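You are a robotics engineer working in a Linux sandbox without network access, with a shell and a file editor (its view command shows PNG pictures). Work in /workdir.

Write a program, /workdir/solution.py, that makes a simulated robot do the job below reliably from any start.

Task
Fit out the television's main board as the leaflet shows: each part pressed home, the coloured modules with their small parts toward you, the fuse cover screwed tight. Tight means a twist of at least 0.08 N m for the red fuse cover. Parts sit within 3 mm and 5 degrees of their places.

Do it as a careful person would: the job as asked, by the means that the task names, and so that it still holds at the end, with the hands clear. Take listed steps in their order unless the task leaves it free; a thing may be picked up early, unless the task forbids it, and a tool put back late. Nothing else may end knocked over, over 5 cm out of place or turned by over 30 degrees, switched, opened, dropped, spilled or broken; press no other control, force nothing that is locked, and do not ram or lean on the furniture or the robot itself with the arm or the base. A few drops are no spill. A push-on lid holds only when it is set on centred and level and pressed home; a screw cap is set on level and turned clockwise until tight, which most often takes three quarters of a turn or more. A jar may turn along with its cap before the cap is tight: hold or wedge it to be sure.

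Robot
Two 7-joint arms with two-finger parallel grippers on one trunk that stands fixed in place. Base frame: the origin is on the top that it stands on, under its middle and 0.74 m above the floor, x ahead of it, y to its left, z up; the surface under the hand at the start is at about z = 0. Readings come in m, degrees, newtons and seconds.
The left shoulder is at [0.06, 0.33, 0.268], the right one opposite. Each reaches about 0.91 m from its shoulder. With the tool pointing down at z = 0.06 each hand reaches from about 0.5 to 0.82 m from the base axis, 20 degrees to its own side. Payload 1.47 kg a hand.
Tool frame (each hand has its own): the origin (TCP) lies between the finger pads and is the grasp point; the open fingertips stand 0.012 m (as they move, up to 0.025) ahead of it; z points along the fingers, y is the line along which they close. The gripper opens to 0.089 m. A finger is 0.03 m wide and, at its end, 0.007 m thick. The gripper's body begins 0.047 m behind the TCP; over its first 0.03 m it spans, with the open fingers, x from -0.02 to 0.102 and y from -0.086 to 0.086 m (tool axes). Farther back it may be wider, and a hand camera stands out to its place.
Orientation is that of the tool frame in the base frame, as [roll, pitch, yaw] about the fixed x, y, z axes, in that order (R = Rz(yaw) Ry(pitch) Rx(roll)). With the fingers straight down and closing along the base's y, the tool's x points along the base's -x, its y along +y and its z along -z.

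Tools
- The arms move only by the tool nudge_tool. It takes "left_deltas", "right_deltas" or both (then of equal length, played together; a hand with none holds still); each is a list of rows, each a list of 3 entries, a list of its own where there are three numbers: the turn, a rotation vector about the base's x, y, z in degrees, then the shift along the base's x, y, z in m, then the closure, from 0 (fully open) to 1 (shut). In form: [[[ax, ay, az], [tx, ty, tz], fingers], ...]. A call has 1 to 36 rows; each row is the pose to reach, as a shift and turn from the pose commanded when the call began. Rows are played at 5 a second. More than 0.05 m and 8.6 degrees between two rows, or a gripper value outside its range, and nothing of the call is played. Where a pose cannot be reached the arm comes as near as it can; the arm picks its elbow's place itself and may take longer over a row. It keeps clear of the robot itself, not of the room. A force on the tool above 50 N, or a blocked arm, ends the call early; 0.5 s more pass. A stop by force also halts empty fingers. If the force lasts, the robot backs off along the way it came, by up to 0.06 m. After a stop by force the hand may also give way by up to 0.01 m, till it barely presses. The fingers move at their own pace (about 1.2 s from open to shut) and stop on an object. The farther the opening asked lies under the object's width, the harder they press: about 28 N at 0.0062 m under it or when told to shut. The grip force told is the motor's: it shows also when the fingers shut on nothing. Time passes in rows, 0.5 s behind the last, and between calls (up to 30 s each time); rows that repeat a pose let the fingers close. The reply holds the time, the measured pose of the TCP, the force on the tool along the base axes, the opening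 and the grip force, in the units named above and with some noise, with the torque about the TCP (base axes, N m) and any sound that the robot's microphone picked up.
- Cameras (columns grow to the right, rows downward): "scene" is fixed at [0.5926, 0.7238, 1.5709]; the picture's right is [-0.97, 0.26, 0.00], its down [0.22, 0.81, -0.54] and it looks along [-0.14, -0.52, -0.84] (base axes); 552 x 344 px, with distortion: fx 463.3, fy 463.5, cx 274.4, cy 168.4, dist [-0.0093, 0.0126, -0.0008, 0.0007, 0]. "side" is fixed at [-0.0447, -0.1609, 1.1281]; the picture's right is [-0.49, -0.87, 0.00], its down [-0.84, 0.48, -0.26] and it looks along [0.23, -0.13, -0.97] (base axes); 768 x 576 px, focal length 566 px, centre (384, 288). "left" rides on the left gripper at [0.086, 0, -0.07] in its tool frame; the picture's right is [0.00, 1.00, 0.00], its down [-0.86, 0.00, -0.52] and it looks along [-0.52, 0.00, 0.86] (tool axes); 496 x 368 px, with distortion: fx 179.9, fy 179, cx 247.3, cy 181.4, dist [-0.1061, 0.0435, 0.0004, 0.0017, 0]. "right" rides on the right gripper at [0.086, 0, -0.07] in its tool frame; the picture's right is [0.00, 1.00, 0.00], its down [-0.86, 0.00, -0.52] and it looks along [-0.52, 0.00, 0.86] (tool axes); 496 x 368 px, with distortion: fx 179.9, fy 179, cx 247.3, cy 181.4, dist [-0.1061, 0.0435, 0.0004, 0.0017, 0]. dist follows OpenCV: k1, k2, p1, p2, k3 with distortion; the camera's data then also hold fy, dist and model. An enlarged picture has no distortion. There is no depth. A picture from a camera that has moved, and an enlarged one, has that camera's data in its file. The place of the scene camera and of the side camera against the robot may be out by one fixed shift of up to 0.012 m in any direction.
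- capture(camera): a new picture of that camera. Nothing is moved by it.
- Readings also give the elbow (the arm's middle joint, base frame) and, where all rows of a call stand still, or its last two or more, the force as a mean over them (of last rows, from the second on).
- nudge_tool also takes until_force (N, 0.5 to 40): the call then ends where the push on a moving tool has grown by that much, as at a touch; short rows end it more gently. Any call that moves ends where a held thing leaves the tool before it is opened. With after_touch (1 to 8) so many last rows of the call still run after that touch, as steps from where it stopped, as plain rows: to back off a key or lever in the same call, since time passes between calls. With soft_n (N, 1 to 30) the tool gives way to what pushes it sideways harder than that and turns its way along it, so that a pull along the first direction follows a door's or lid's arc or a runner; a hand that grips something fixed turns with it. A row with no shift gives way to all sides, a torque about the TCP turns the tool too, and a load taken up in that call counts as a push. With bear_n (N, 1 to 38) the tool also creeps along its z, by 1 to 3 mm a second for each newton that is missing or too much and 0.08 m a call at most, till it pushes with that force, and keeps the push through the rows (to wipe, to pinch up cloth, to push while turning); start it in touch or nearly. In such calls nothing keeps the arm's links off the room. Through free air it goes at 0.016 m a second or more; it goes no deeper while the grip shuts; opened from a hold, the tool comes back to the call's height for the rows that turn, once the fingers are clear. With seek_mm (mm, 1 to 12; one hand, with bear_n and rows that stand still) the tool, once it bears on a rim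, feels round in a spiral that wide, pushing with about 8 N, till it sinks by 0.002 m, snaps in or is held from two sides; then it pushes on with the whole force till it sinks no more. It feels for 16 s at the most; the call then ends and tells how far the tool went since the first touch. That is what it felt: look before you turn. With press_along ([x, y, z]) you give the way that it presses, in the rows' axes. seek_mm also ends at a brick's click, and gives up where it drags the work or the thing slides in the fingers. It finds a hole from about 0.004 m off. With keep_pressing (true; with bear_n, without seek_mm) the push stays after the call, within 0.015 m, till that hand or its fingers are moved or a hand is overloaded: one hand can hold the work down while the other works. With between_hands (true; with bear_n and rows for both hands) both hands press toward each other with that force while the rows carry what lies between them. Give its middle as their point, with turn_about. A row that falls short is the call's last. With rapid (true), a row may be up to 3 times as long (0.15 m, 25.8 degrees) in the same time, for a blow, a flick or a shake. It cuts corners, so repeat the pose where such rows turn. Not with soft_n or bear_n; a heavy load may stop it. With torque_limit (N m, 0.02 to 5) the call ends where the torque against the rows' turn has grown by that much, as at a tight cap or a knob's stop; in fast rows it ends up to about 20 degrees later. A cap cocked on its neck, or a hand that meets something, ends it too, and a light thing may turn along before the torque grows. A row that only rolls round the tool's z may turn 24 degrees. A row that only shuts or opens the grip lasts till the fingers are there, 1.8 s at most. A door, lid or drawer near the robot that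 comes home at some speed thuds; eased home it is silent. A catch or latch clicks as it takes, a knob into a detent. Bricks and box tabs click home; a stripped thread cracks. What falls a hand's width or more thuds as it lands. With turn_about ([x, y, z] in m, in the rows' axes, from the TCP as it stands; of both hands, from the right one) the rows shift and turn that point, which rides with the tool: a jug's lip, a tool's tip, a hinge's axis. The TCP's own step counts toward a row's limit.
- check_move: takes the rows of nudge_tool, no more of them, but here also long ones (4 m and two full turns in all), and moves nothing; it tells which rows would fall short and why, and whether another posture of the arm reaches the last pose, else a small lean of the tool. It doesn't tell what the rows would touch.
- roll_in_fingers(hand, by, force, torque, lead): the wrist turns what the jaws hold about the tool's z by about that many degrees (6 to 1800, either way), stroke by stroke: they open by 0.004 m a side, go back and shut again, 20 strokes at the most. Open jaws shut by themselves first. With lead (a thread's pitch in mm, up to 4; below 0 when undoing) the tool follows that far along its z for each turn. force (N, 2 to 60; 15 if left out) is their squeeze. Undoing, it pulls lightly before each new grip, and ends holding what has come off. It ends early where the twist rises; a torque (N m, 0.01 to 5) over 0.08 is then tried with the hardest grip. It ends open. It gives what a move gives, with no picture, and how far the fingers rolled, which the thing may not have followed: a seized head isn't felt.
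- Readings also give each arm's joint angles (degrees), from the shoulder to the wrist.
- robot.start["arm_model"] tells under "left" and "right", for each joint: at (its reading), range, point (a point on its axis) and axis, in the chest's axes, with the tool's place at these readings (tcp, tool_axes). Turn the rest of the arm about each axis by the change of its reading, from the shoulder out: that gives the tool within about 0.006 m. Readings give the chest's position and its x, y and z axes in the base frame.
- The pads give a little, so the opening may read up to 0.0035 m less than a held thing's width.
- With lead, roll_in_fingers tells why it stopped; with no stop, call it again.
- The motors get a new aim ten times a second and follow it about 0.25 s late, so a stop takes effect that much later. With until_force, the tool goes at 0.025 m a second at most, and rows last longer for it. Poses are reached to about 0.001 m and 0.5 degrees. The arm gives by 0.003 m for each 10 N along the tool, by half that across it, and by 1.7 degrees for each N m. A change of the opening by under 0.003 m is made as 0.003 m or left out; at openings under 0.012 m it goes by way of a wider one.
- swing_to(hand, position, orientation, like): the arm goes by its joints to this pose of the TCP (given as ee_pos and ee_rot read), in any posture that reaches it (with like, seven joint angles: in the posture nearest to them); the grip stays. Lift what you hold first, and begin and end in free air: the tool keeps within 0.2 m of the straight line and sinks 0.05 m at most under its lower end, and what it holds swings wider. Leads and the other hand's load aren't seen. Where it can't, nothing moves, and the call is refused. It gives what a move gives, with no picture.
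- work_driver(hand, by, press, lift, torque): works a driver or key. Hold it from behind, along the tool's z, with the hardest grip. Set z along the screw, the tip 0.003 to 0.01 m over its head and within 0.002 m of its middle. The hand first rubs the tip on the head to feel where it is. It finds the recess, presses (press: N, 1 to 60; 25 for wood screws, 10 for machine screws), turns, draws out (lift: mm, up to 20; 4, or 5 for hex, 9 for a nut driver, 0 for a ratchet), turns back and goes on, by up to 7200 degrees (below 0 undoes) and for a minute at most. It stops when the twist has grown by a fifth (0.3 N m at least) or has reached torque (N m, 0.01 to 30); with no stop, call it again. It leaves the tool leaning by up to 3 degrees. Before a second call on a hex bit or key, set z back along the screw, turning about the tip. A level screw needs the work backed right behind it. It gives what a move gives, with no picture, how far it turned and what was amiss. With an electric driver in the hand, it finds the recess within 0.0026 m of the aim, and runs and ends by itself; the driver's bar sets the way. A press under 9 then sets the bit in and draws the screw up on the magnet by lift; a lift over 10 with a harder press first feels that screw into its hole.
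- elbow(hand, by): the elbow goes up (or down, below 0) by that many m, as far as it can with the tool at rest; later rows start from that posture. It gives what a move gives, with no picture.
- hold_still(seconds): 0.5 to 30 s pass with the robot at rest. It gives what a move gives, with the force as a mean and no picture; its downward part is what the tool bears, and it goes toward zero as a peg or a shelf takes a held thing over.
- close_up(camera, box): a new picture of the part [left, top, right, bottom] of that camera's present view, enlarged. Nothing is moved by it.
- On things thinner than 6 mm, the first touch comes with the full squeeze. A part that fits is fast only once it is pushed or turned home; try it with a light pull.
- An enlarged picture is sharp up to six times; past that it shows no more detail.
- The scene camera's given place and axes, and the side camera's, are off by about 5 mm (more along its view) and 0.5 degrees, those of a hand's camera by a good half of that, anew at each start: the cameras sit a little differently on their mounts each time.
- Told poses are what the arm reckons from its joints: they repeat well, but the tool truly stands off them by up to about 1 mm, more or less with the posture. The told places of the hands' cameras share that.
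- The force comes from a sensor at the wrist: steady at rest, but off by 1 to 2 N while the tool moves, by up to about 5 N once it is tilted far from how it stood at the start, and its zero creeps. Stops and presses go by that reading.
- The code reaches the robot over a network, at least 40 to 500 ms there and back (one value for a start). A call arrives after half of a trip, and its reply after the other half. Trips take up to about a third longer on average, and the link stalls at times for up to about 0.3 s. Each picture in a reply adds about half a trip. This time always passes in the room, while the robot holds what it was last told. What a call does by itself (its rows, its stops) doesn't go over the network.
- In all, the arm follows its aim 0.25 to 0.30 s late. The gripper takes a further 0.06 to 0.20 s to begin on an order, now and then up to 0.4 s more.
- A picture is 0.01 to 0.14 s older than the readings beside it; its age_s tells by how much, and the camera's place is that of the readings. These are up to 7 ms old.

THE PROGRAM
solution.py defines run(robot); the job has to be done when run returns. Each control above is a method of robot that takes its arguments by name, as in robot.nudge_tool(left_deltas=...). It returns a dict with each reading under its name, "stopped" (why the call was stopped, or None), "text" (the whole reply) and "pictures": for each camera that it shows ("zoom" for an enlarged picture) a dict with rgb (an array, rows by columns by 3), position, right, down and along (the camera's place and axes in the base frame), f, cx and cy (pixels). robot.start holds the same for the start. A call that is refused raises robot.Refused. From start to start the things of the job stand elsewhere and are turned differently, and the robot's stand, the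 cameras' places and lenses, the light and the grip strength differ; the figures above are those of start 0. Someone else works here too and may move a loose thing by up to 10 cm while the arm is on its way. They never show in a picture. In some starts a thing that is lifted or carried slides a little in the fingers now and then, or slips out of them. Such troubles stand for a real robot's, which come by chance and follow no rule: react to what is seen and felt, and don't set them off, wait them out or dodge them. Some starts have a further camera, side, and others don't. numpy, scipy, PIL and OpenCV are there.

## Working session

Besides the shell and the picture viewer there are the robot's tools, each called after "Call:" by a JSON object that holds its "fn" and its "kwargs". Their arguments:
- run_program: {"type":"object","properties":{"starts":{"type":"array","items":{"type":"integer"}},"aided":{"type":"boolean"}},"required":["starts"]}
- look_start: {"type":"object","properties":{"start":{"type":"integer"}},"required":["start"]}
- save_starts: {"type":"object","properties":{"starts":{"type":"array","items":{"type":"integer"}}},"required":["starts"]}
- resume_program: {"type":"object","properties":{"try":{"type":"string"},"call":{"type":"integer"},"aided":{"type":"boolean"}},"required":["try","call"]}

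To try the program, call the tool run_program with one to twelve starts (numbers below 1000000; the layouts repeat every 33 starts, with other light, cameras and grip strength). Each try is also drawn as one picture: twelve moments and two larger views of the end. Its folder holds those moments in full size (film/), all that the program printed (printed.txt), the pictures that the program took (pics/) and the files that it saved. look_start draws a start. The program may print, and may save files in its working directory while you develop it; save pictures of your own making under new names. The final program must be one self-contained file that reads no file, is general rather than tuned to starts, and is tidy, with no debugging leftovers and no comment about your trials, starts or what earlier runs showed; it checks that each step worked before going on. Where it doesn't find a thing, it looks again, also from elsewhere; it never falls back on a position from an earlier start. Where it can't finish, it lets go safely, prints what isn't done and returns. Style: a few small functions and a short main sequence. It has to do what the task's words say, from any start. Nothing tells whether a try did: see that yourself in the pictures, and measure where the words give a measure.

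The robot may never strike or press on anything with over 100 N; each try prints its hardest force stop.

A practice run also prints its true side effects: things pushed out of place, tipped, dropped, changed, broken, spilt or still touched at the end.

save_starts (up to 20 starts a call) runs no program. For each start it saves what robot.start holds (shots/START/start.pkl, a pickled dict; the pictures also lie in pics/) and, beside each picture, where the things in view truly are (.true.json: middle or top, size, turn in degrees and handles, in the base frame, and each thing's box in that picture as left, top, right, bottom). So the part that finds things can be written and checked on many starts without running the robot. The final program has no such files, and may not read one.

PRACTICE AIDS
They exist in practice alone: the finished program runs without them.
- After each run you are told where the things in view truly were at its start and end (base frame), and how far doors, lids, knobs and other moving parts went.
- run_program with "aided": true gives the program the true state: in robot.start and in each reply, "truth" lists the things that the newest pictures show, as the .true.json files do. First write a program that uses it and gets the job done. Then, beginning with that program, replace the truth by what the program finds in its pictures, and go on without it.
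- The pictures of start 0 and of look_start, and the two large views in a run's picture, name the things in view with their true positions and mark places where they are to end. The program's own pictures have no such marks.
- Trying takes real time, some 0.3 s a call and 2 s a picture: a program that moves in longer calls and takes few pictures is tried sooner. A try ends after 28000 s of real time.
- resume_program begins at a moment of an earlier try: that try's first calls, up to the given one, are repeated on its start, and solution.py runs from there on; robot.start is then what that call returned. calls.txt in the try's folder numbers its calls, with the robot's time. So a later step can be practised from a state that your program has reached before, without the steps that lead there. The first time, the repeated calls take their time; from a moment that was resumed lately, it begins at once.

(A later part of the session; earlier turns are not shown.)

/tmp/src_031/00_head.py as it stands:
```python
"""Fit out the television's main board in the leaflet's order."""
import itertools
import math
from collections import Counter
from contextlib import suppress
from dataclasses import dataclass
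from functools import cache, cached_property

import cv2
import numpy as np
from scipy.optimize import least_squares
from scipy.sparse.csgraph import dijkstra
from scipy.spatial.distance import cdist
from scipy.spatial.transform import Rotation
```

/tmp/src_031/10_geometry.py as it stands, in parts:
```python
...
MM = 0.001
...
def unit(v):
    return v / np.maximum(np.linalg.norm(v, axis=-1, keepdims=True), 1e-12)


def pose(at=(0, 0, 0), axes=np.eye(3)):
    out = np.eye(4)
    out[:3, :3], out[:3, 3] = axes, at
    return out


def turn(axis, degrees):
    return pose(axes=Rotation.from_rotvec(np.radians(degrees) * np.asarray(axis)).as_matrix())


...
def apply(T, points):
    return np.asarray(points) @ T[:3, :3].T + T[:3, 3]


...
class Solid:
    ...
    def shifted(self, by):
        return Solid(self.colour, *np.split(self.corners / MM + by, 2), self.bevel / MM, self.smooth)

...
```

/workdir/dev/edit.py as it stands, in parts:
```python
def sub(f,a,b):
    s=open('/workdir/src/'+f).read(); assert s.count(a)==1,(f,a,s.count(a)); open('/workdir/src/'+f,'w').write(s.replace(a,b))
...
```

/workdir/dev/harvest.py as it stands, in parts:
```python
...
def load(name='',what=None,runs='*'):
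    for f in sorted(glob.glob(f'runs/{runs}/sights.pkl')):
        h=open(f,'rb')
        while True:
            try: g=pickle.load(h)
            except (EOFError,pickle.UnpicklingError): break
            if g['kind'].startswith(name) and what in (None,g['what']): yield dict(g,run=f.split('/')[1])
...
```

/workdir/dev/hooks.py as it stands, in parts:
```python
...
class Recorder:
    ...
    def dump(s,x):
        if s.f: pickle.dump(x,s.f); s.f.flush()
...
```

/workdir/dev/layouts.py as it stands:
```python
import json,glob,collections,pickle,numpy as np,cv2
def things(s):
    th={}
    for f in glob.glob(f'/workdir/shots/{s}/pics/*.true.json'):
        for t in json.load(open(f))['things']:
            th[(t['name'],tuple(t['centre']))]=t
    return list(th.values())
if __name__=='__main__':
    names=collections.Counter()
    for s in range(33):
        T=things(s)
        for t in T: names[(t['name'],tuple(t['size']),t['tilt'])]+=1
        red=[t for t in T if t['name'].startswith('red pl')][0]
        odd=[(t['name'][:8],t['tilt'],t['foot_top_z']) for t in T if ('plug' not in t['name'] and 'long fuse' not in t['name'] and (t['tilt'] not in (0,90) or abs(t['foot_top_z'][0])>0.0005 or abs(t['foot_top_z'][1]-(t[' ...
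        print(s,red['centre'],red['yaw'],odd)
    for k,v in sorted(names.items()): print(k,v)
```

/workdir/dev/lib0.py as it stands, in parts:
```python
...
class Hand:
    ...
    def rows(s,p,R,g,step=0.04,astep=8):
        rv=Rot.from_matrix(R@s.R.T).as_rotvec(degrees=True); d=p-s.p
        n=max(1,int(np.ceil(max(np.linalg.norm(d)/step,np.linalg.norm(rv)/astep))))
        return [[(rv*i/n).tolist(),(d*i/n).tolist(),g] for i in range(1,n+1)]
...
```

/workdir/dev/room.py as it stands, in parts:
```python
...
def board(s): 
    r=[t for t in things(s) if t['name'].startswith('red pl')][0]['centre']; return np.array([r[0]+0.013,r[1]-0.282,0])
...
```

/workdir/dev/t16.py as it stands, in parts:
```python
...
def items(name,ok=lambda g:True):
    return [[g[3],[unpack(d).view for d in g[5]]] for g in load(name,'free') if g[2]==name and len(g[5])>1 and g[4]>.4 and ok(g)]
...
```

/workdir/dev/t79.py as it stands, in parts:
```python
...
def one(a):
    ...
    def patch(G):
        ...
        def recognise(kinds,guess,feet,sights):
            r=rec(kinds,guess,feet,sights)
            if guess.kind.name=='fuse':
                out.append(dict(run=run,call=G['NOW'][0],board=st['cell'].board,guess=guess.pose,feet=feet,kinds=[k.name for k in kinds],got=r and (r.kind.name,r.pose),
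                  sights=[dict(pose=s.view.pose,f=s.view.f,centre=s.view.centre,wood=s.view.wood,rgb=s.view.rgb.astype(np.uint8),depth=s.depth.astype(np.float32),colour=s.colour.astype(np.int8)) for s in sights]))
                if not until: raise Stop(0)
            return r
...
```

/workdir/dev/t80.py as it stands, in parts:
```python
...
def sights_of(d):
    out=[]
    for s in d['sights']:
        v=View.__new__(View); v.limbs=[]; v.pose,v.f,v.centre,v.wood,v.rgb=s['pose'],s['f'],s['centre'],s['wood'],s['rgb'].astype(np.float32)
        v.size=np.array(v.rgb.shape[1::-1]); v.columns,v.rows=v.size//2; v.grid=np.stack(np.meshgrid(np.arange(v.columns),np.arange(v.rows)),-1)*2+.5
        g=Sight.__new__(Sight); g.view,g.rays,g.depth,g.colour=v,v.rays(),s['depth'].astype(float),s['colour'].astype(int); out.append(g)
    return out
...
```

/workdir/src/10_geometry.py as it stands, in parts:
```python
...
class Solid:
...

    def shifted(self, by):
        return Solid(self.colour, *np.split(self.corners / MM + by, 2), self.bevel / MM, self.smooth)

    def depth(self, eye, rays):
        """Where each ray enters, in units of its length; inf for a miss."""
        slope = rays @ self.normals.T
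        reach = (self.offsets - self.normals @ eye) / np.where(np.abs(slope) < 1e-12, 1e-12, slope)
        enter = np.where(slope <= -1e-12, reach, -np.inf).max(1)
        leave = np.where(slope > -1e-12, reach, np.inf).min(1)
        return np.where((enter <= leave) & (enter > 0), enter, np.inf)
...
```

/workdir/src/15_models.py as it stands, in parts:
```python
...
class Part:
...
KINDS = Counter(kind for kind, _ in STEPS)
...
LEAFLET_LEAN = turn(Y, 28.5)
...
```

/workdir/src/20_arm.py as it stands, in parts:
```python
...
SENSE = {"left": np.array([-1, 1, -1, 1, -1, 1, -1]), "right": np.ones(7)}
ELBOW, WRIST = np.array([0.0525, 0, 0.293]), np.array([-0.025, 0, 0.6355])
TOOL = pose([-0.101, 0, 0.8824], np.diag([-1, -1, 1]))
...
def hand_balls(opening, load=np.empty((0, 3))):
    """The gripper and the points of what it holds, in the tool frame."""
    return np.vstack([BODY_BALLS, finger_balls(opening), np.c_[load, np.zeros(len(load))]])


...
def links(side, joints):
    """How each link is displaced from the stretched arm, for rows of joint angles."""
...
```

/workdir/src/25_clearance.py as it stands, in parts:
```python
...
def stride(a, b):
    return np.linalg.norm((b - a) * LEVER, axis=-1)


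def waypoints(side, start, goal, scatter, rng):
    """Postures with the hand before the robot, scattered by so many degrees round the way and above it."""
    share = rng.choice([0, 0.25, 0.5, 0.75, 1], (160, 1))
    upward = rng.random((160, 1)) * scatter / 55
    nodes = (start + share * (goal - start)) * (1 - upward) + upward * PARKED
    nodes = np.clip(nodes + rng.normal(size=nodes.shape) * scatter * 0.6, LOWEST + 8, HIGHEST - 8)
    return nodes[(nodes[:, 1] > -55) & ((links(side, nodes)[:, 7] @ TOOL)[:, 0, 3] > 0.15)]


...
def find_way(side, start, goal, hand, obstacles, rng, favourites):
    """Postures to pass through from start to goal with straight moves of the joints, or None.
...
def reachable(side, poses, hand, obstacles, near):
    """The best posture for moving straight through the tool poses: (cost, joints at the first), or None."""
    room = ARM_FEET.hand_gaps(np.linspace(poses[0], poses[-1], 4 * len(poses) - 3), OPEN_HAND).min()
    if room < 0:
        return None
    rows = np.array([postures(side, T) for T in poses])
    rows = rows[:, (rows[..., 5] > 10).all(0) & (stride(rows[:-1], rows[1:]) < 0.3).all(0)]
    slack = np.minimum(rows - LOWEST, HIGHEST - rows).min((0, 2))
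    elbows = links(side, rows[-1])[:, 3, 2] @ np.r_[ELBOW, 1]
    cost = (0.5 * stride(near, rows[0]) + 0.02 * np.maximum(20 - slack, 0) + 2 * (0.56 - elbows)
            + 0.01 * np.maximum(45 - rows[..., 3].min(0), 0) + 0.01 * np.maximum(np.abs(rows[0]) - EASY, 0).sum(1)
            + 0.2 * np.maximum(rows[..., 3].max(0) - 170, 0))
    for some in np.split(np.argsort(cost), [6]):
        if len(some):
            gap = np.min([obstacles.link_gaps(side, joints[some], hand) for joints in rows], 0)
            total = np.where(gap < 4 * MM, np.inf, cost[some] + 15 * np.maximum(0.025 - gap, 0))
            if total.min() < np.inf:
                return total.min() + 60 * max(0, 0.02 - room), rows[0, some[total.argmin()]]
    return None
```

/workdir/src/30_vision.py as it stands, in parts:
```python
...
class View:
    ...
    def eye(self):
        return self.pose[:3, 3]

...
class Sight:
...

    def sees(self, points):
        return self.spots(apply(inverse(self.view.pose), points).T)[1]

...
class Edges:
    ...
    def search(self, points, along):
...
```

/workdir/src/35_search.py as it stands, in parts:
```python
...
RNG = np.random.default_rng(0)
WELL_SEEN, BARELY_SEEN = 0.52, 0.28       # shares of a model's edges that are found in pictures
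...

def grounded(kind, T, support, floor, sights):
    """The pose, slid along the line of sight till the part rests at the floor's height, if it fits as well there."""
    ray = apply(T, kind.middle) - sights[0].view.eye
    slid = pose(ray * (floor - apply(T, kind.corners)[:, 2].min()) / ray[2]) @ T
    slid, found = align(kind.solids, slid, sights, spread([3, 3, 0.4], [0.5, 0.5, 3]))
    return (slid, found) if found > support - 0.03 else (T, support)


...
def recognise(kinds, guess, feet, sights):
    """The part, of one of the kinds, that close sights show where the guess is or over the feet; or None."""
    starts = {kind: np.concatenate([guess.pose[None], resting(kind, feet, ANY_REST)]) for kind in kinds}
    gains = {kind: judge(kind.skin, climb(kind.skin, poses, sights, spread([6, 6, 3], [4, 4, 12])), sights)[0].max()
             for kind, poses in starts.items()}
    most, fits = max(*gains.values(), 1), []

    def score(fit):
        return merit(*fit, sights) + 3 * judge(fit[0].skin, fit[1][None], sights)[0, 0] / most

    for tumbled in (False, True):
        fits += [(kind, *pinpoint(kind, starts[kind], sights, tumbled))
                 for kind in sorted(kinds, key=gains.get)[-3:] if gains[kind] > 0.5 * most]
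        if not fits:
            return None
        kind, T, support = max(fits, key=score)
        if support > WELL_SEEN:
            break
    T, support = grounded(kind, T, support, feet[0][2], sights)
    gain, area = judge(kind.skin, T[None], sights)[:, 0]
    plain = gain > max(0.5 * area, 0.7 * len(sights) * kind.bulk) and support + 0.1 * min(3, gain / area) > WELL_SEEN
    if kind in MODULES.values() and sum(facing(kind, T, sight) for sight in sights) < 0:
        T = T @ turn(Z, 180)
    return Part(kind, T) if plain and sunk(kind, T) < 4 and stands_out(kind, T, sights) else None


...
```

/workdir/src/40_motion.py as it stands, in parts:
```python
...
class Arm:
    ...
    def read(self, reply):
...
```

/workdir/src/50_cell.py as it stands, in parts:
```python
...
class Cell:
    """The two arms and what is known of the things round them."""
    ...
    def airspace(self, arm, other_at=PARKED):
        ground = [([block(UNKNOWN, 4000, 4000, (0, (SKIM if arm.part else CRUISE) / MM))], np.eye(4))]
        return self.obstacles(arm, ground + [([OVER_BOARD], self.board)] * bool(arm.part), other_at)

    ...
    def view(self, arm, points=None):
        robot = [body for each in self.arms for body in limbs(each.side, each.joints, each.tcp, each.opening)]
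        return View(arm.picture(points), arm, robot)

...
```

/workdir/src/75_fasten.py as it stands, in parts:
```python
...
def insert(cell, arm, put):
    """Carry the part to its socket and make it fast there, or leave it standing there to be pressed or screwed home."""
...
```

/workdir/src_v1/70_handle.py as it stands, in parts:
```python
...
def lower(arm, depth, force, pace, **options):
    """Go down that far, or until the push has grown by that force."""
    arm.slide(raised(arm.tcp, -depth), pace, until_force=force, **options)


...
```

```bash
cd /workdir && export OMP_NUM_THREADS=1 OPENBLAS_NUM_THREADS=1 && cat dev/t64.py; python3 dev/t64.py 039_start504 96-106; grep -h 'calibrate' runs/03*/log.txt | sed 's/.*mount \[//; s/\].*//' | python3 -c "
import sys,numpy as np
a=np.array([l.split() for l in sys.stdin],float); print(a.std(0),np.sort(a[:,2]))"; sed -n 1,25p runs/039_start504/log.txt | cut -c1-200
```

```text
# t64.py run calls (a-b): arguments and readings
from core import *
import re
run=sys.argv[1]; want=set()
for a in sys.argv[2:]: lo,*hi=map(int,a.split('-')); want|=set(range(lo,(hi or [lo])[0]+1))
L=open(f'runs/{run}/log.txt').read(); b=np.array(re.findall(r'calibrate.*board \[(.*?)\]',L)[-1].split(),float); board=pose(b[:3]*MM)@turn(Z,b[5])
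lf=board@pose(np.array(re.search(r'leaflet \[(.*?)\]',L)[1].split(),float)*MM)@LEAFLET_LEAN
G=dict(wall=Obstacles([(WALLS,board)],[]),rods=Obstacles([(SURROUNDS[2:],board)],[]),leaf=Obstacles([(LEAFLET,lf)],[]),stand=Obstacles([(STAND,np.eye(4))],MAST))
f=open(f'runs/{run}/rec.pkl','rb'); I=lambda v:np.round(v).astype(int)
for n in range(max(want)+1):
    name,kw,r=pickle.load(f)
    if n not in want or name=='close_up': continue
    s=kw.get('hand') or ('left' if 'left_deltas' in kw else 'right')
    if isinstance(r,str): print(n,s[0],'REFUSED',I(np.array(kw['position'])*1e3),I(kw['like']*SENSE[s])); continue
    q=np.array(r[s+'_joint angles'])*SENSE[s]; c=arm_balls(s,q[None],np.empty((0,4)))
    near={k:int(1e3*o.gaps(c[:,LINK_OF>=2],LINK_BALLS[LINK_OF>=2,3])[0]) for k,o in G.items()}
    print(n,name[:5],s[0],I(np.array(r[s+'_ee_pos'])*1e3),'q',I(q),'F',I(r[s+'_contact_force']),'o %.1f'%(r[s+'_opening']*1e3),{k:v for k,v in near.items() if v<39},('to %s'%I(kw['like']*SENSE[s]) if name=='swing_to' else 'by %s'%(np.array(kw[s+'_deltas'][-1][1])*1e3).round(1)) if r.get('stopped') else '',(r.get('stopped') or '')[20:60])
96 nudge r [ 150 -198  172] q [ 42 -32  28 154  -1  88 152] F [0 0 0] o 88.8 {'wall': 38}  
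98 swing r [ 157 -150  137] q [ 27 -20  46 149   0  80 156] F [0 0 0] o 88.8 {}  
99 nudge r [ 157 -150  137] q [ 27 -21  46 149   1  79 156] F [ 0 -1  0] o 88.8 {}  
101 swing r [ 221 -237  162] q [  3 -34  33 154   7  82 120] F [0 0 0] o 88.8 {}  
102 swing r [ 231 -315  184] q [-18 -47  18 159  12  85  84] F [0 1 0] o 88.8 {}  
103 swing r [ 222 -370  204] q [-41 -60   4 164  18  88  48] F [ 0  0 -1] o 88.8 {'wall': 22}  
104 nudge r [ 223 -370  204] q [-41 -60   4 163  18  88  49] F [ 0  1 -1] o 88.8 {'wall': 22}  
106 swing r [ 269 -324  302] q [-29 -53  14 144  16  95  43] F [0 0 0] o 88.8 {}  
[1.66666667 1.72352773 2.91607401 0.1212636  0.14807796 0.16367099] [-9.6 -7.7 -6.4 -6.3 -5.7 -4.9 -4.8 -4.8 -4.3 -4.2 -4.2 -3.9 -3.9 -3.7
 -3.5 -3.4 -2.9 -2.9 -2.9 -2.5 -2.3 -2.1 -2.1 -1.8 -1.8 -1.7 -1.7 -1.7
 -1.6 -1.6 -1.4 -1.2 -0.9 -0.9 -0.6 -0.6 -0.5 -0.5 -0.4 -0.3 -0.3 -0.2
 -0.1 -0.  -0.  -0.   0.1  0.2  0.2  0.3  0.5  0.7  0.9  0.9  1.3  1.3
  1.4  1.5  1.7  1.8  1.9  2.1  2.4  2.7  3.   3.   3.2  3.7  3.8  3.8
  4.4  4.4]
  13    17 locate_bench(5s) [258.8  58.9  -0. ] leaflet [192.6  61.1  -0. ]
  27    42 calibrate(2s) left mount [ 2.1  0.9 -9.6 -0.   0.1 -0.2] board [259.3  60.3  -0.7  -0.   -0.   -0.1]
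  41    66 calibrate(2s) right mount [-0.7 -1.8 -0.9 -0.1 -0.3  0.2] board [259.   59.9  -0.7  -0.1  -0.    0.2]
  41    66 ==== STEP 0 blue module
  56    94 inspect(3s) green mod [309 341  30] ->  [306.8 342.9  32.1] z[  0   0 100] y[  0 100   0]  (gre:0.62)
  64   107 inspect(2s) blue modu [309 429  29] ->  [306.  428.5  30.8] z[  0   0 100] y[  0 100   0]  (blu:0.63)
  73   122 inspect(2s) red modul [248 341  31] ->  [245.6 342.9  30.7] z[ -1   0 100] y[  0 100   0]  (red:0.60)
  81   133 inspect(2s) yellow mo [188 428  30] ->  [185.2 428.5  29.9] z[ -1   0 100] y[  0 100   0]  (yel:0.53)
  89   144 inspect(2s) white mod [249 429  28] ->  [245.3 428.7  30.2] z[  0   0 100] y[  0 100   0]  (whi:0.61)
 105   168 inspect(2s) fuse [ 189 -326   21] -> NOTHING  (fus:0.44 fus*:0.46)
 121   192 inspect(2s) shield ca [388 503  27] ->  [386.5 503.1  26.7] z[  0   0 100] y[-47 -88   0]  (shi:0.73)
 130   207 inspect(2s) shield ca [396 373  24] ->  [393.3 371.8  27. ] z[  0   0 100] y[ 89 -46   0]  (shi:0.88)
 142   228 inspect(2s) tuner [257 517   6] ->  [255.5 515.2   8.4] z[23 97 -1] y[-97  23   0]  (tun:0.65)
 152   243 inspect(5s) flyback t [398  94  12] ->  [397.1  95.6  16.1] z[ 95 -32   1] y[32 95  0]  (pow:0.21 fly:0.39 pow*:0.16 fly*:0.39)
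 164   265 inspect(2s) power tra [ 381 -301   16] ->  [ 381.9 -296.3   19.5] z[ 59 -81   0] y[-81 -59   1]  (pow:0.60)
 174   282 inspect(2s) capacitor [ 376 -164    9] ->  [ 376.7 -162.6   12.3] z[29 96 -2] y[ 96 -29   0]  (cap:0.49 cap*:0.45)
 183   297 inspect(2s) relay [ 216 -141    9] ->  [ 216.7 -141.4   10.3] z[ 73 -68   0] y[-68 -73   0]  (rel:0.53)
 192   311 inspect(2s) capacitor [ 504 -344    9] ->  [ 502.1 -339.3   12.6] z[ 87 -49   0] y[-49 -87   0]  (cap:0.53)
 202   326 inspect(3s) relay [ 221 -272   13] ->  [ 224.  -268.5   15.8] z[85 53  2] y[-53  85   0]  (rel:0.31 rel*:0.43)
 212   344 inspect(3s) heat sink [463 -95  17] -> NOTHING  (hea:0.09 fus:0.18 hea*:0.09 fus*:0.22)
 227   371 inspect(3s) heat sink [106  59   7] ->  [108.7  62.3   9. ] z[ 48 -88   3] y[88 48  0]  (hea:0.48 hea*:0.54)
 246   402 inspect(3s) heat sink [  53 -140    7] ->  [  54.3 -140.5    8.7] z[100   3   1] y[   3 -100    0]  (hea:0.48 hea*:0.48)
 255   417 inspect fuse [166 -80  51] -> NOTHING  ()
 284   461 inspect(2s) fuse [ 186 -325   22] -> NOTHING  (fus:0.40 fus*:0.40)
 307   492 inspect(5s) fuse cove [381  -5  10] ->  [385.5  -5.5  14. ] z[ -2   2 100] y[ -6 100  -2]  (fus:0.47 fus*:0.48 fus:0.39 fus*:0.37)
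```

```bash
cd /workdir && export OMP_NUM_THREADS=1 OPENBLAS_NUM_THREADS=1 && sleep 420; cat dev/fuse/long.log; ps aux | grep t79 | head -4
```

```text
028_start445 4 329s
039_start504 46 374s
agent    18900  0.0  0.0   4320  2604 ?        S    02:14   0:00 grep t79
```

```bash
cd /workdir && export OMP_NUM_THREADS=1 OPENBLAS_NUM_THREADS=1 && mkdir -p dev/cases && sed -e "s/if guess.kind.name=='fuse':/if True:/" -e "s/guess=guess.pose,/guess=guess.pose,kind=guess.kind.name,/" -e "s/if not until: raise Stop(0)/pass/" -e "s#dev/fuse/#dev/cases/#" dev/t79.py > dev/t82.py && (python3 dev/t82.py 039_start504:2300 039_start498:9999 039_start497:9999 031_start459:9999 032_start465:9999 028_start445:9999 038_start494:9999 039_start501:9999 > dev/cases/log.txt 2>&1 &); sleep 5; cat dev/edit.py; cat dev/t77.py; cat dev/t78.py
```

```text
def sub(f,a,b):
    s=open('/workdir/src/'+f).read(); assert s.count(a)==1,(f,a,s.count(a)); open('/workdir/src/'+f,'w').write(s.replace(a,b))
def between(f,a,b,new):
    s=open('/workdir/src/'+f).read(); i=s.index(a); j=s.index(b,i) if b else len(s); open('/workdir/src/'+f,'w').write(s[:i]+new+s[j:])
# t77.py 'runs glob': swings whose reached posture differs from the one asked, and links near walls
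from core import *
import re
I=lambda v:np.round(v).astype(int)
rows=[]
for d in sorted(sum((glob.glob('/workdir/runs/'+g) for g in sys.argv[1:]),[])):
    try: L=open(d+'/log.txt').read(); f=open(d+'/rec.pkl','rb')
    except FileNotFoundError: continue
    b=np.array(re.findall(r'calibrate.*board \[(.*?)\]',L)[-1].split(),float); board=pose(b[:3]*MM)@turn(Z,b[5])
    wall=Obstacles([(WALLS,board)],[]); n=-1; last={}
    while True:
        try: name,kw,r=pickle.load(f)
        except EOFError: break
        n+=1
        if isinstance(r,str) or name=='close_up': continue
        now={s:np.array(r[s+'_joint angles'])*SENSE[s] for s in SENSE}
        if name=='swing_to':
            s=kw['hand']; q=now[s]; like=np.array(kw['like'])*SENSE[s]
            c=arm_balls(s,np.array([q,like]),np.empty((0,4)))
            g=wall.gaps(c[:,LINK_OF>=2],LINK_BALLS[LINK_OF>=2,3])
            rows.append((d[-12:],n,s,last[s],like,q,np.linalg.norm(c[0]-c[1],axis=1).max(),g,np.linalg.norm(np.array(kw['position'])-r[s+'_ee_pos']),r.get('stopped'),board[1,3]))
        last=now
pickle.dump(rows,open('/tmp/swings.pkl','wb'))
m=np.array([r[6] for r in rows]); print(len(rows),'misses mm',np.percentile(m,[50,90,99,99.9,100])*1e3)
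for r in rows:
    if r[6]>0.03 or r[7][0]<0.025 or r[9]: print(r[0],r[1],r[2][0],'from',I(r[3]),'like',I(r[4]),'got',I(r[5]-r[4]),'miss %.0f'%(r[6]*1e3),'wall',I(r[7]*1e3),'tcp %.0f'%(r[8]*1e3),(r[9] or '')[20:50])
from core import *
I=lambda v:np.round(v).astype(int)
rows=[r for r in pickle.load(open('/tmp/swings.pkl','rb')) if not r[9] or 'blocked' in r[9]]
m=np.array([r[6] for r in rows]); Q=np.array([r[4] for r in rows]); G=np.array([r[5] for r in rows])
E=links('right',Q)[:,3,2]@np.r_[ELBOW,1]; EG=links('right',G)[:,3,2]@np.r_[ELBOW,1]
edges=np.arange(0.16,0.6,0.03)
for a,b in zip(edges,edges[1:]):
    k=(E>=a)&(E<b)
    if k.any(): print('%.2f'%a,k.sum(),I(np.percentile(m[k],[50,90,99,100])*1e3),'dz',I(np.percentile((EG-E)[k],[0,50,100])*1e3))
for i in np.flatnonzero(E<0.34): r=rows[i]; print(r[0][-3:],r[1],r[2][0],I(r[4]),'%.2f'%E[i],int(m[i]*1e3), 'END' if i+1==len(rows) or rows[i+1][1]!=r[1]+1 else '')
```

```bash
cd /workdir && export OMP_NUM_THREADS=1 OPENBLAS_NUM_THREADS=1 && python3 dev/t64.py 039_start497 680-695; python3 dev/t64.py 039_start500 517-528;  python3 dev/t64.py 031_start461 1655-1666
```

```text
680 swing r [370 124 164] q [ 12  36  45  91   0  72 -80] F [0 1 0] o 34.0 {}  
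681 swing r [322 168 155] q [ 10  40  56  95  -6  64 -67] F [0 1 0] o 34.0 {}  
682 swing r [269 211 170] q [  7  46  66  98 -12  58 -54] F [ 0  1 -1] o 34.0 {}  
683 swing r [218 176 138] q [  1  55  76 107 -23  60 -46] F [0 1 0] o 34.0 {}  
684 swing r [184 150 141] q [ -6  65  86 114 -36  63 -36] F [ 0  1 -1] o 34.0 {}  
685 swing r [171 133 169] q [-13  75  96 122 -49  65 -26] F [0 1 0] o 34.0 {}  
686 swing r [184 119 216] q [-20  85 106 130 -63  67 -16] F [1 0 0] o 34.0 {}  
687 swing r [218 102 274] q [-30  88 114 138 -72  64  -8] F [ 0  1 -1] o 34.0 {'wall': 24} to [-26  99 118 138 -79  73  -5] : the arm was blocked (upper arm on some
688 swing l [329 330 618] q [ -3 -20   1  68   1 122  -1] F [0 0 0] o 88.8 {}  
689 swing r [209 114 222] q [-27  86 107 137 -73  62 -20] F [0 1 0] o 34.0 {}  
690 swing r [200 119 168] q [-24  83 100 136 -74  60 -33] F [0 1 0] o 34.0 {}  
691 swing r [191 118 114] q [-20  80  92 135 -76  59 -45] F [0 1 0] o 34.0 {}  
692 swing r [174 119 111] q [ -8  74  94 125 -66  72 -81] F [0 1 0] o 34.0 {}  
693 swing r [168 115 111] q [   2   62   89  117  -57   79 -119] F [ 0  1 -1] o 34.0 {}  
694 swing r [170 113 106] q [  13   55   82  110  -52   86 -156] F [0 1 0] o 34.0 {}  
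518 swing r [ 416 -516  189] q [ 13  32 -47  93  10 104  -7] F [-2  1  0] o 89.0 {}  
519 swing r [ 451 -406  280] q [ 27  55 -71  66  23 140   7] F [-2  1  0] o 89.0 {}  
520 swing r [ 450 -432  230] q [ 30  66 -90  79  43 136  16] F [-2  1  0] o 89.0 {}  
521 swing r [ 479 -456  231] q [  34   80 -113   92   66  134   21] F [-1  0  1] o 89.0 {}  
522 swing r [ 531 -436  285] q [  50   81 -123  104   74  115   28] F [0 0 0] o 89.0 {}  
523 swing r [ 480 -492  199] q [  45   84 -115  123   85  116   42] F [1 0 1] o 89.0 {}  
524 swing r [ 409 -543  144] q [  38   90 -110  142   98  121   55] F [ 1 -1  1] o 89.0 {'wall': 18}  
525 nudge r [ 410 -542  144] q [  38   90 -110  141   98  121   55] F [ 1 -1  1] o 89.0 {'wall': 19}  
527 nudge r [ 410 -542  144] q [  38   90 -110  141   98  121   55] F [ 1 -1  1] o 45.4 {'wall': 19}  
528 nudge r [ 410 -543   52] q [ 41  93 -94 145 111 114  53] F [ 1 -1  1] o 45.4 {'wall': 19}  
1655 swing r [ 329 -305  303] q [ 17  26 -41 106  31 144  39] F [ 0 -1 -1] o 22.0 {}  
1656 swing r [ 312 -327  227] q [ 25  39 -50 108  24 139  50] F [ 1  0 -1] o 22.0 {}  
1657 swing r [ 283 -363  184] q [ 34  52 -60 110  17 134  59] F [ 0  0 -1] o 22.0 {}  
1658 swing r [ 262 -406  180] q [ 43  66 -70 112  10 128  69] F [ 0  0 -1] o 22.0 {}  
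1659 swing r [ 258 -439  214] q [ 51  80 -79 114   4 124  78] F [ 0  0 -1] o 22.0 {}  
1660 swing r [ 269 -443  275] q [ 57  68 -78 116 -11 121 110] F [ 0 -1 -1] o 22.0 {}  
1661 swing r [ 258 -446  236] q [ 56  71 -77 117  -4 119 110] F [ 0  0 -2] o 22.0 {}  
1662 swing r [ 247 -449  200] q [ 54  73 -75 119   2 116 110] F [ 0  0 -1] o 22.0 {}  
1663 swing r [ 237 -450  163] q [ 53  75 -73 120   8 114 110] F [ 0 -1 -1] o 22.0 {}  
1664 swing r [ 224 -451  128] q [ 51  76 -71 122  15 111 110] F [ 0  0 -1] o 22.0 {}  
1665 swing r [ 208 -453  116] q [ 52  77 -75 126  21 109 106] F [ 0  0 -1] o 22.0 {}  
1666 swing r [ 195 -455  104] q [ 52  76 -78 131  26 106 102] F [ 0  0 -1] o 22.0 {}  
```

```bash
cd /workdir && export OMP_NUM_THREADS=1 OPENBLAS_NUM_THREADS=1 && cat > dev/t83.py <<'EOF'
# travels of past runs whose straight way isn't free: does find_way still find one with high-elbow via points only?
from core import *
import re,os
from cover import Fake
if not os.path.exists('/tmp/travels.pkl'):
    out=[]
    for d in sorted(glob.glob('/workdir/runs/03[1-9]_*')):
        try: L=open(d+'/log.txt').read(); f=open(d+'/rec.pkl','rb')
        except FileNotFoundError: continue
        b=np.array(re.findall(r'calibrate.*board \[(.*?)\]',L)[-1].split(),float); board=pose(b[:3]*MM)@turn(Z,b[5])
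        lf=board@pose(np.array(re.search(r'leaflet \[(.*?)\]',L)[1].split(),float)*MM)@LEAFLET_LEAN
        n=-1; last=None; cur=None
        while True:
            try: name,kw,r=pickle.load(f)
            except EOFError: break
            n+=1
            if isinstance(r,str): continue
            s=kw.get('hand') if name=='swing_to' else None
            if cur and cur['side']!=s: out.append(cur); cur=None
            if s:
                cur=cur or dict(run=d[-3:],n=n,side=s,board=board,leaflet=lf,start=last[s],opening=r[s+'_opening'],laden=r[s+'_gripper_force']>8 and r[s+'_opening']>.002,other=last['left' if s=='right' else 'right'],way=[])
                cur['way'].append(np.array(kw['like'])*SENSE[s])
            if name!='close_up': last={s:np.array(r[s+'_joint angles'])*SENSE[s] for s in SENSE}
    pickle.dump(out,open('/tmp/travels.pkl','wb'))
T=[t for t in pickle.load(open('/tmp/travels.pkl','rb')) if t['n']>42]
el=lambda q:links('right',np.atleast_2d(q))[:,3,2]@np.r_[ELBOW,1]
print(len(T)); old=waypoints; res={}; t0=time.time(); bent=0
for t in T:
    line=np.array([t['start'],*t['way']]); 
    if stride(line[:-1],line[1:]).sum()<1.15*stride(line[0],line[-1])+.02 or t['laden']: continue
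    bent+=1
    if bent%2: continue
    cell=Cell(Fake); cell.board,cell.leaflet=t['board'],t['leaflet']; arm=cell.arms[t['side']=='right']
    air=cell.airspace(arm,t['other']); hand=hand_balls(round(t['opening'],3)); row=[]
    for lim in (0,.36,.42,.46):
        def waypoints(*a): n=old(*a); return n[el(n)>lim]
        globals()['waypoints']=waypoints
        for k in range(3):
            w=find_way(t['side'],line[0],line[-1],hand,air,RNG,[])
            if w: break
        row.append(k if w else 9); res.setdefault(lim,[]).append((k if w else 9,el(w[:-1]).min() if w else np.nan,stride(np.array([line[0],*w[:-1]]),np.array(w)).sum() if w else np.nan))
    if any(row): print(t['run'],t['n'],row,el(line[[0,-1]]),flush=True)
    if time.time()-t0>480: break
for lim,r in res.items(): r=np.array(r); print(lim,len(r),'first try',(r[:,0]==0).mean(),'none',(r[:,0]==9).sum(),'low',np.nanpercentile(r[:,1],[0,5,50]),'length',np.nanmean(r[:,2]))
print(bent)
EOF
timeout 575 python3 dev/t83.py; cat dev/cases/log.txt
```

```text
9078
461 194 [1, 0, 0, 1] [0.52 0.56]
463 1098 [1, 9, 9, 0] [0.56 0.23]
467 496 [1, 0, 1, 0] [0.55 0.27]
476 757 [9, 9, 0, 9] [0.52 0.53]
496 1047 [0, 0, 1, 1] [0.56 0.24]
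0 124 first try 0.967741935483871 none 1 low [0.33 0.41 0.53] length 0.8711955597169299
0.36 124 first try 0.9838709677419355 none 2 low [0.28 0.4  0.53] length 0.8682821893513011
0.42 124 first try 0.9758064516129032 none 1 low [0.25 0.41 0.53] length 0.8772512038632623
0.46 124 first try 0.9758064516129032 none 1 low [0.32 0.41 0.53] length 0.8670159238710925
248
```

```bash
cd /workdir && export OMP_NUM_THREADS=1 OPENBLAS_NUM_THREADS=1 && sed -i "s/globals()\['waypoints'\]=waypoints/sys.modules['core'].waypoints=waypoints/; s/if bent%2: continue/pass/; s/for lim in (0,.36,.42,.46)/for lim in (0,.38,.44)/" dev/t83.py && timeout 575 python3 dev/t83.py; cat dev/cases/log.txt
```

```text
9078
461 182 [9, 1, 9] [0.56 0.53]
461 194 [1, 0, 0] [0.52 0.56]
463 1098 [0, 1, 9] [0.56 0.23]
467 496 [1, 0, 0] [0.55 0.27]
472 1413 [0, 0, 1] [0.56 0.3 ]
476 757 [9, 9, 9] [0.52 0.53]
476 884 [9, 0, 1] [0.53 0.34]
496 1047 [1, 1, 9] [0.56 0.24]
499 1561 [0, 0, 1] [0.56 0.24]
0 248 first try 0.9758064516129032 none 3 low [0.28 0.41 0.53] length 0.8432177401052946
0.38 248 first try 0.9838709677419355 none 1 low [0.38 0.43 0.53] length 0.8549471099840529
0.44 248 first try 0.9717741935483871 none 4 low [0.44 0.46 0.53] length 0.8361011784346758
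248
039_start504 101 549s
```

```bash
cd /workdir && export OMP_NUM_THREADS=1 OPENBLAS_NUM_THREADS=1 && python3 - <<'EOF'
import sys; sys.path.insert(0,'dev')
from edit import *
sub('25_clearance.py','''def waypoints(side, start, goal, scatter, rng):
    """Postures with the hand before the robot, scattered by so many degrees round the way and above it."""
''','''def elbow_heights(side, joints):
    return links(side, joints)[:, 3, 2] @ np.r_[ELBOW, 1]


def waypoints(side, start, goal, scatter, rng):
    """Postures with the elbow up and the hand before the robot, scattered by so many degrees round the way."""
''')
sub('25_clearance.py','''    return nodes[(nodes[:, 1] > -55) & ((links(side, nodes)[:, 7] @ TOOL)[:, 0, 3] > 0.15)]
''','''    ahead = (links(side, nodes)[:, 7] @ TOOL)[:, 0, 3] > 0.15
    return nodes[ahead & (nodes[:, 1] > -55) & (elbow_heights(side, nodes) > 0.38)]
''')
sub('25_clearance.py','''    elbows = links(side, rows[-1])[:, 3, 2] @ np.r_[ELBOW, 1]
''','''    elbows = elbow_heights(side, rows[-1])
''')
EOF
sleep 500; cat dev/cases/log.txt
```

```text
039_start504 101 549s
039_start498 75 584s
039_start497 56 347s
031_start459 52 325s
```

```bash
cd /workdir && export OMP_NUM_THREADS=1 OPENBLAS_NUM_THREADS=1 && cp src/35_search.py /tmp/35_old.py && python3 - <<'EOF'
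import sys; sys.path.insert(0,'dev')
from edit import *
sub('00_head.py','from contextlib import suppress\n','from contextlib import suppress\nfrom copy import copy\n')
sub('30_vision.py','''    def sees(self, points):
''','''    def shifted(self, by):
        """The same sight, taken to be from a slightly different place."""
        other = copy(self)
        other.view = copy(self.view)
        other.view.pose = pose(by) @ self.view.pose
        return other

    def sees(self, points):
''')
sub('35_search.py','''def grounded(kind, T''','''def reconciled(kind, guesses, sights):
    """The sights, shifted so that their lines of sight to a part meet; each posture puts a camera a little out."""
    places = [apply(pinpoint(kind, guesses, [sight])[0], kind.middle) for sight in sights]
    lines = [unit(place - sight.view.eye) for place, sight in zip(places, sights)]
    across = np.array([np.eye(3) - np.outer(line, line) for line in lines])
    meeting = np.linalg.lstsq(across.sum(0), np.einsum("nij,nj->i", across, places), rcond=0.01)[0]
    shifts = np.clip(np.einsum("nij,nj->ni", across, meeting - places), -2.5 * MM, 2.5 * MM)
    return [sight.shifted(by) for sight, by in zip(sights, shifts)]


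def grounded(kind, T''')
sub('35_search.py','''            break
    T, support = grounded(''','''            break
    else:
        guesses = np.concatenate([T[None], starts[kind]])
        agreed = reconciled(kind, guesses, sights)
        if (fit := pinpoint(kind, guesses, agreed))[1] > WELL_SEEN + 0.05:
            (T, support), sights = fit, agreed
    T, support = grounded(''')
EOF
cat > dev/t84.py <<'EOF'
# old against new recognition on harvested cases that weren't well seen
from t80 import *
import core
K={k.name:k for k in KINDS}; PIN=[]; pin=core.pinpoint; rc=core.reconciled; SH=[]
def pinpoint(k,g,s,tumbled=False): r=pin(k,g,s,tumbled); PIN.append('%s%s%s:%.2f'%(k.name[:3],'*'*tumbled,len(s),r[1])); return r
def reconciled(k,g,s): r=rc(k,g,s); SH.append(' '.join('%.1f'%(1e3*np.linalg.norm(a.view.eye-b.view.eye)) for a,b in zip(r,s))); return r
core.pinpoint,core.reconciled=pinpoint,reconciled
def show(k,T): return '%s %s z%s'%(k.name[:8],(apply(T,k.middle)*1e3).round(1),(T[:3,2]*100).round().astype(int))
def one(d):
    PIN.clear(); SH.clear(); S=sights_of(d)
    r=recognise([K[n] for n in d['kinds']],Part(K[d.get('kind','fuse')],d['guess']),d['feet'],S); o=d['got'] and Part(K[d['got'][0]],d['got'][1])
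    flag='SAME' if not r and not o else 'NEW ' if not o else 'LOST' if not r else 'KIND' if r.kind is not o.kind else 'same' if np.linalg.norm(r.middle-o.middle)<.0025 and abs(r.pose[:3,2]@o.pose[:3,2])>.99 else 'MOVE'
    if SH or flag.lower()!='same': print(flag,d['run'][-3:],d['call'],show(o.kind,o.pose) if o and flag!='same' else '','->',show(r.kind,r.pose) if r else 'none at %s'%(apply(d['guess'],K[d.get('kind','fuse')].middle)*1e3).round(),' '.join(PIN),'shift',*SH,flush=True)
if __name__=='__main__':
    D=[d for f in sys.argv[1:] for d in pickle.load(open(f,'rb'))]
    from multiprocessing import Pool
    Pool(2).map(one,D,1)
EOF
timeout 575 python3 dev/t84.py dev/fuse1/*.pkl; cat dev/cases/log.txt
```

```text
same 432 93  -> fuse [ 287.3 -724.2   22.6] z[  0   0 100] fus2:0.50 fus*2:0.50 fus1:0.76 fus1:0.73 fus2:0.73 shift 0.4 0.4
same 436 102  -> fuse [ 287.  -525.1   23.3] z[  0   1 100] fus2:0.44 fus*2:0.45 fus1:0.73 fus1:0.76 fus2:0.73 shift 0.4 0.4
same 442 106  -> fuse [ 286.7 -375.1   22.5] z[  0   2 100] fus2:0.49 fus*2:0.49 fus1:0.76 fus1:0.74 fus2:0.76 shift 0.4 0.4
NEW  445 106  -> fuse [ 286.4 -323.9   23.1] z[  0   0 100] fus2:0.34 fus*2:0.32 fus1:0.76 fus1:0.72 fus2:0.72 shift 0.7 0.7
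same 449 106  -> fuse [ 286.4 -326.    22.5] z[  0   1 100] fus2:0.50 fus*2:0.50 fus1:0.75 fus1:0.77 fus2:0.77 shift 0.4 0.4
same 450 96  -> fuse [ 287.2 -625.    22.4] z[  0   0 100] fus2:0.45 fus*2:0.45 fus1:0.72 fus1:0.72 fus2:0.72 shift 0.4 0.4
same 452 103  -> fuse [ 287.7 -425.    22.5] z[  0   0 100] fus2:0.43 fus*2:0.43 fus1:0.71 fus1:0.68 fus2:0.69 shift 0.4 0.4
same 456 109  -> fuse [ 286.8 -325.6   22.6] z[  0   0 100] fus2:0.48 fus*2:0.49 fus1:0.74 fus1:0.71 fus2:0.72 shift 0.3 0.3
same 457 110  -> fuse [ 286.5 -424.1   22.6] z[  0   0 100] fus2:0.47 fus*2:0.46 fus1:0.78 fus1:0.74 fus2:0.73 shift 0.4 0.4
same 459 110  -> fuse [ 286.7 -324.2   22.8] z[  0   0 100] fus2:0.42 fus*2:0.42 fus1:0.79 fus1:0.76 fus2:0.77 shift 0.6 0.6
same 465 99  -> fuse [ 287.4 -725.3   22.1] z[  0   0 100] fus2:0.42 fus*2:0.44 fus1:0.76 fus1:0.75 fus2:0.77 shift 0.5 0.5
same 474 105  -> fuse [ 236.2 -575.5   22.8] z[  0   1 100] fus2:0.46 fus*2:0.46 fus1:0.71 fus1:0.70 fus2:0.70 shift 0.4 0.4
same 476 114  -> fuse [ 287.5 -425.2   22.8] z[  0   0 100] fus2:0.45 fus*2:0.45 fus1:0.73 fus1:0.72 fus2:0.72 shift 0.4 0.4
NEW  504 105  -> fuse [ 186.1 -325.4   22.6] z[  0   0 100] fus2:0.44 fus*2:0.33 fus1:0.78 fus1:0.75 fus2:0.75 shift 1.7 1.7
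039_start504 101 549s
039_start498 75 584s
039_start497 56 347s
031_start459 52 325s
```

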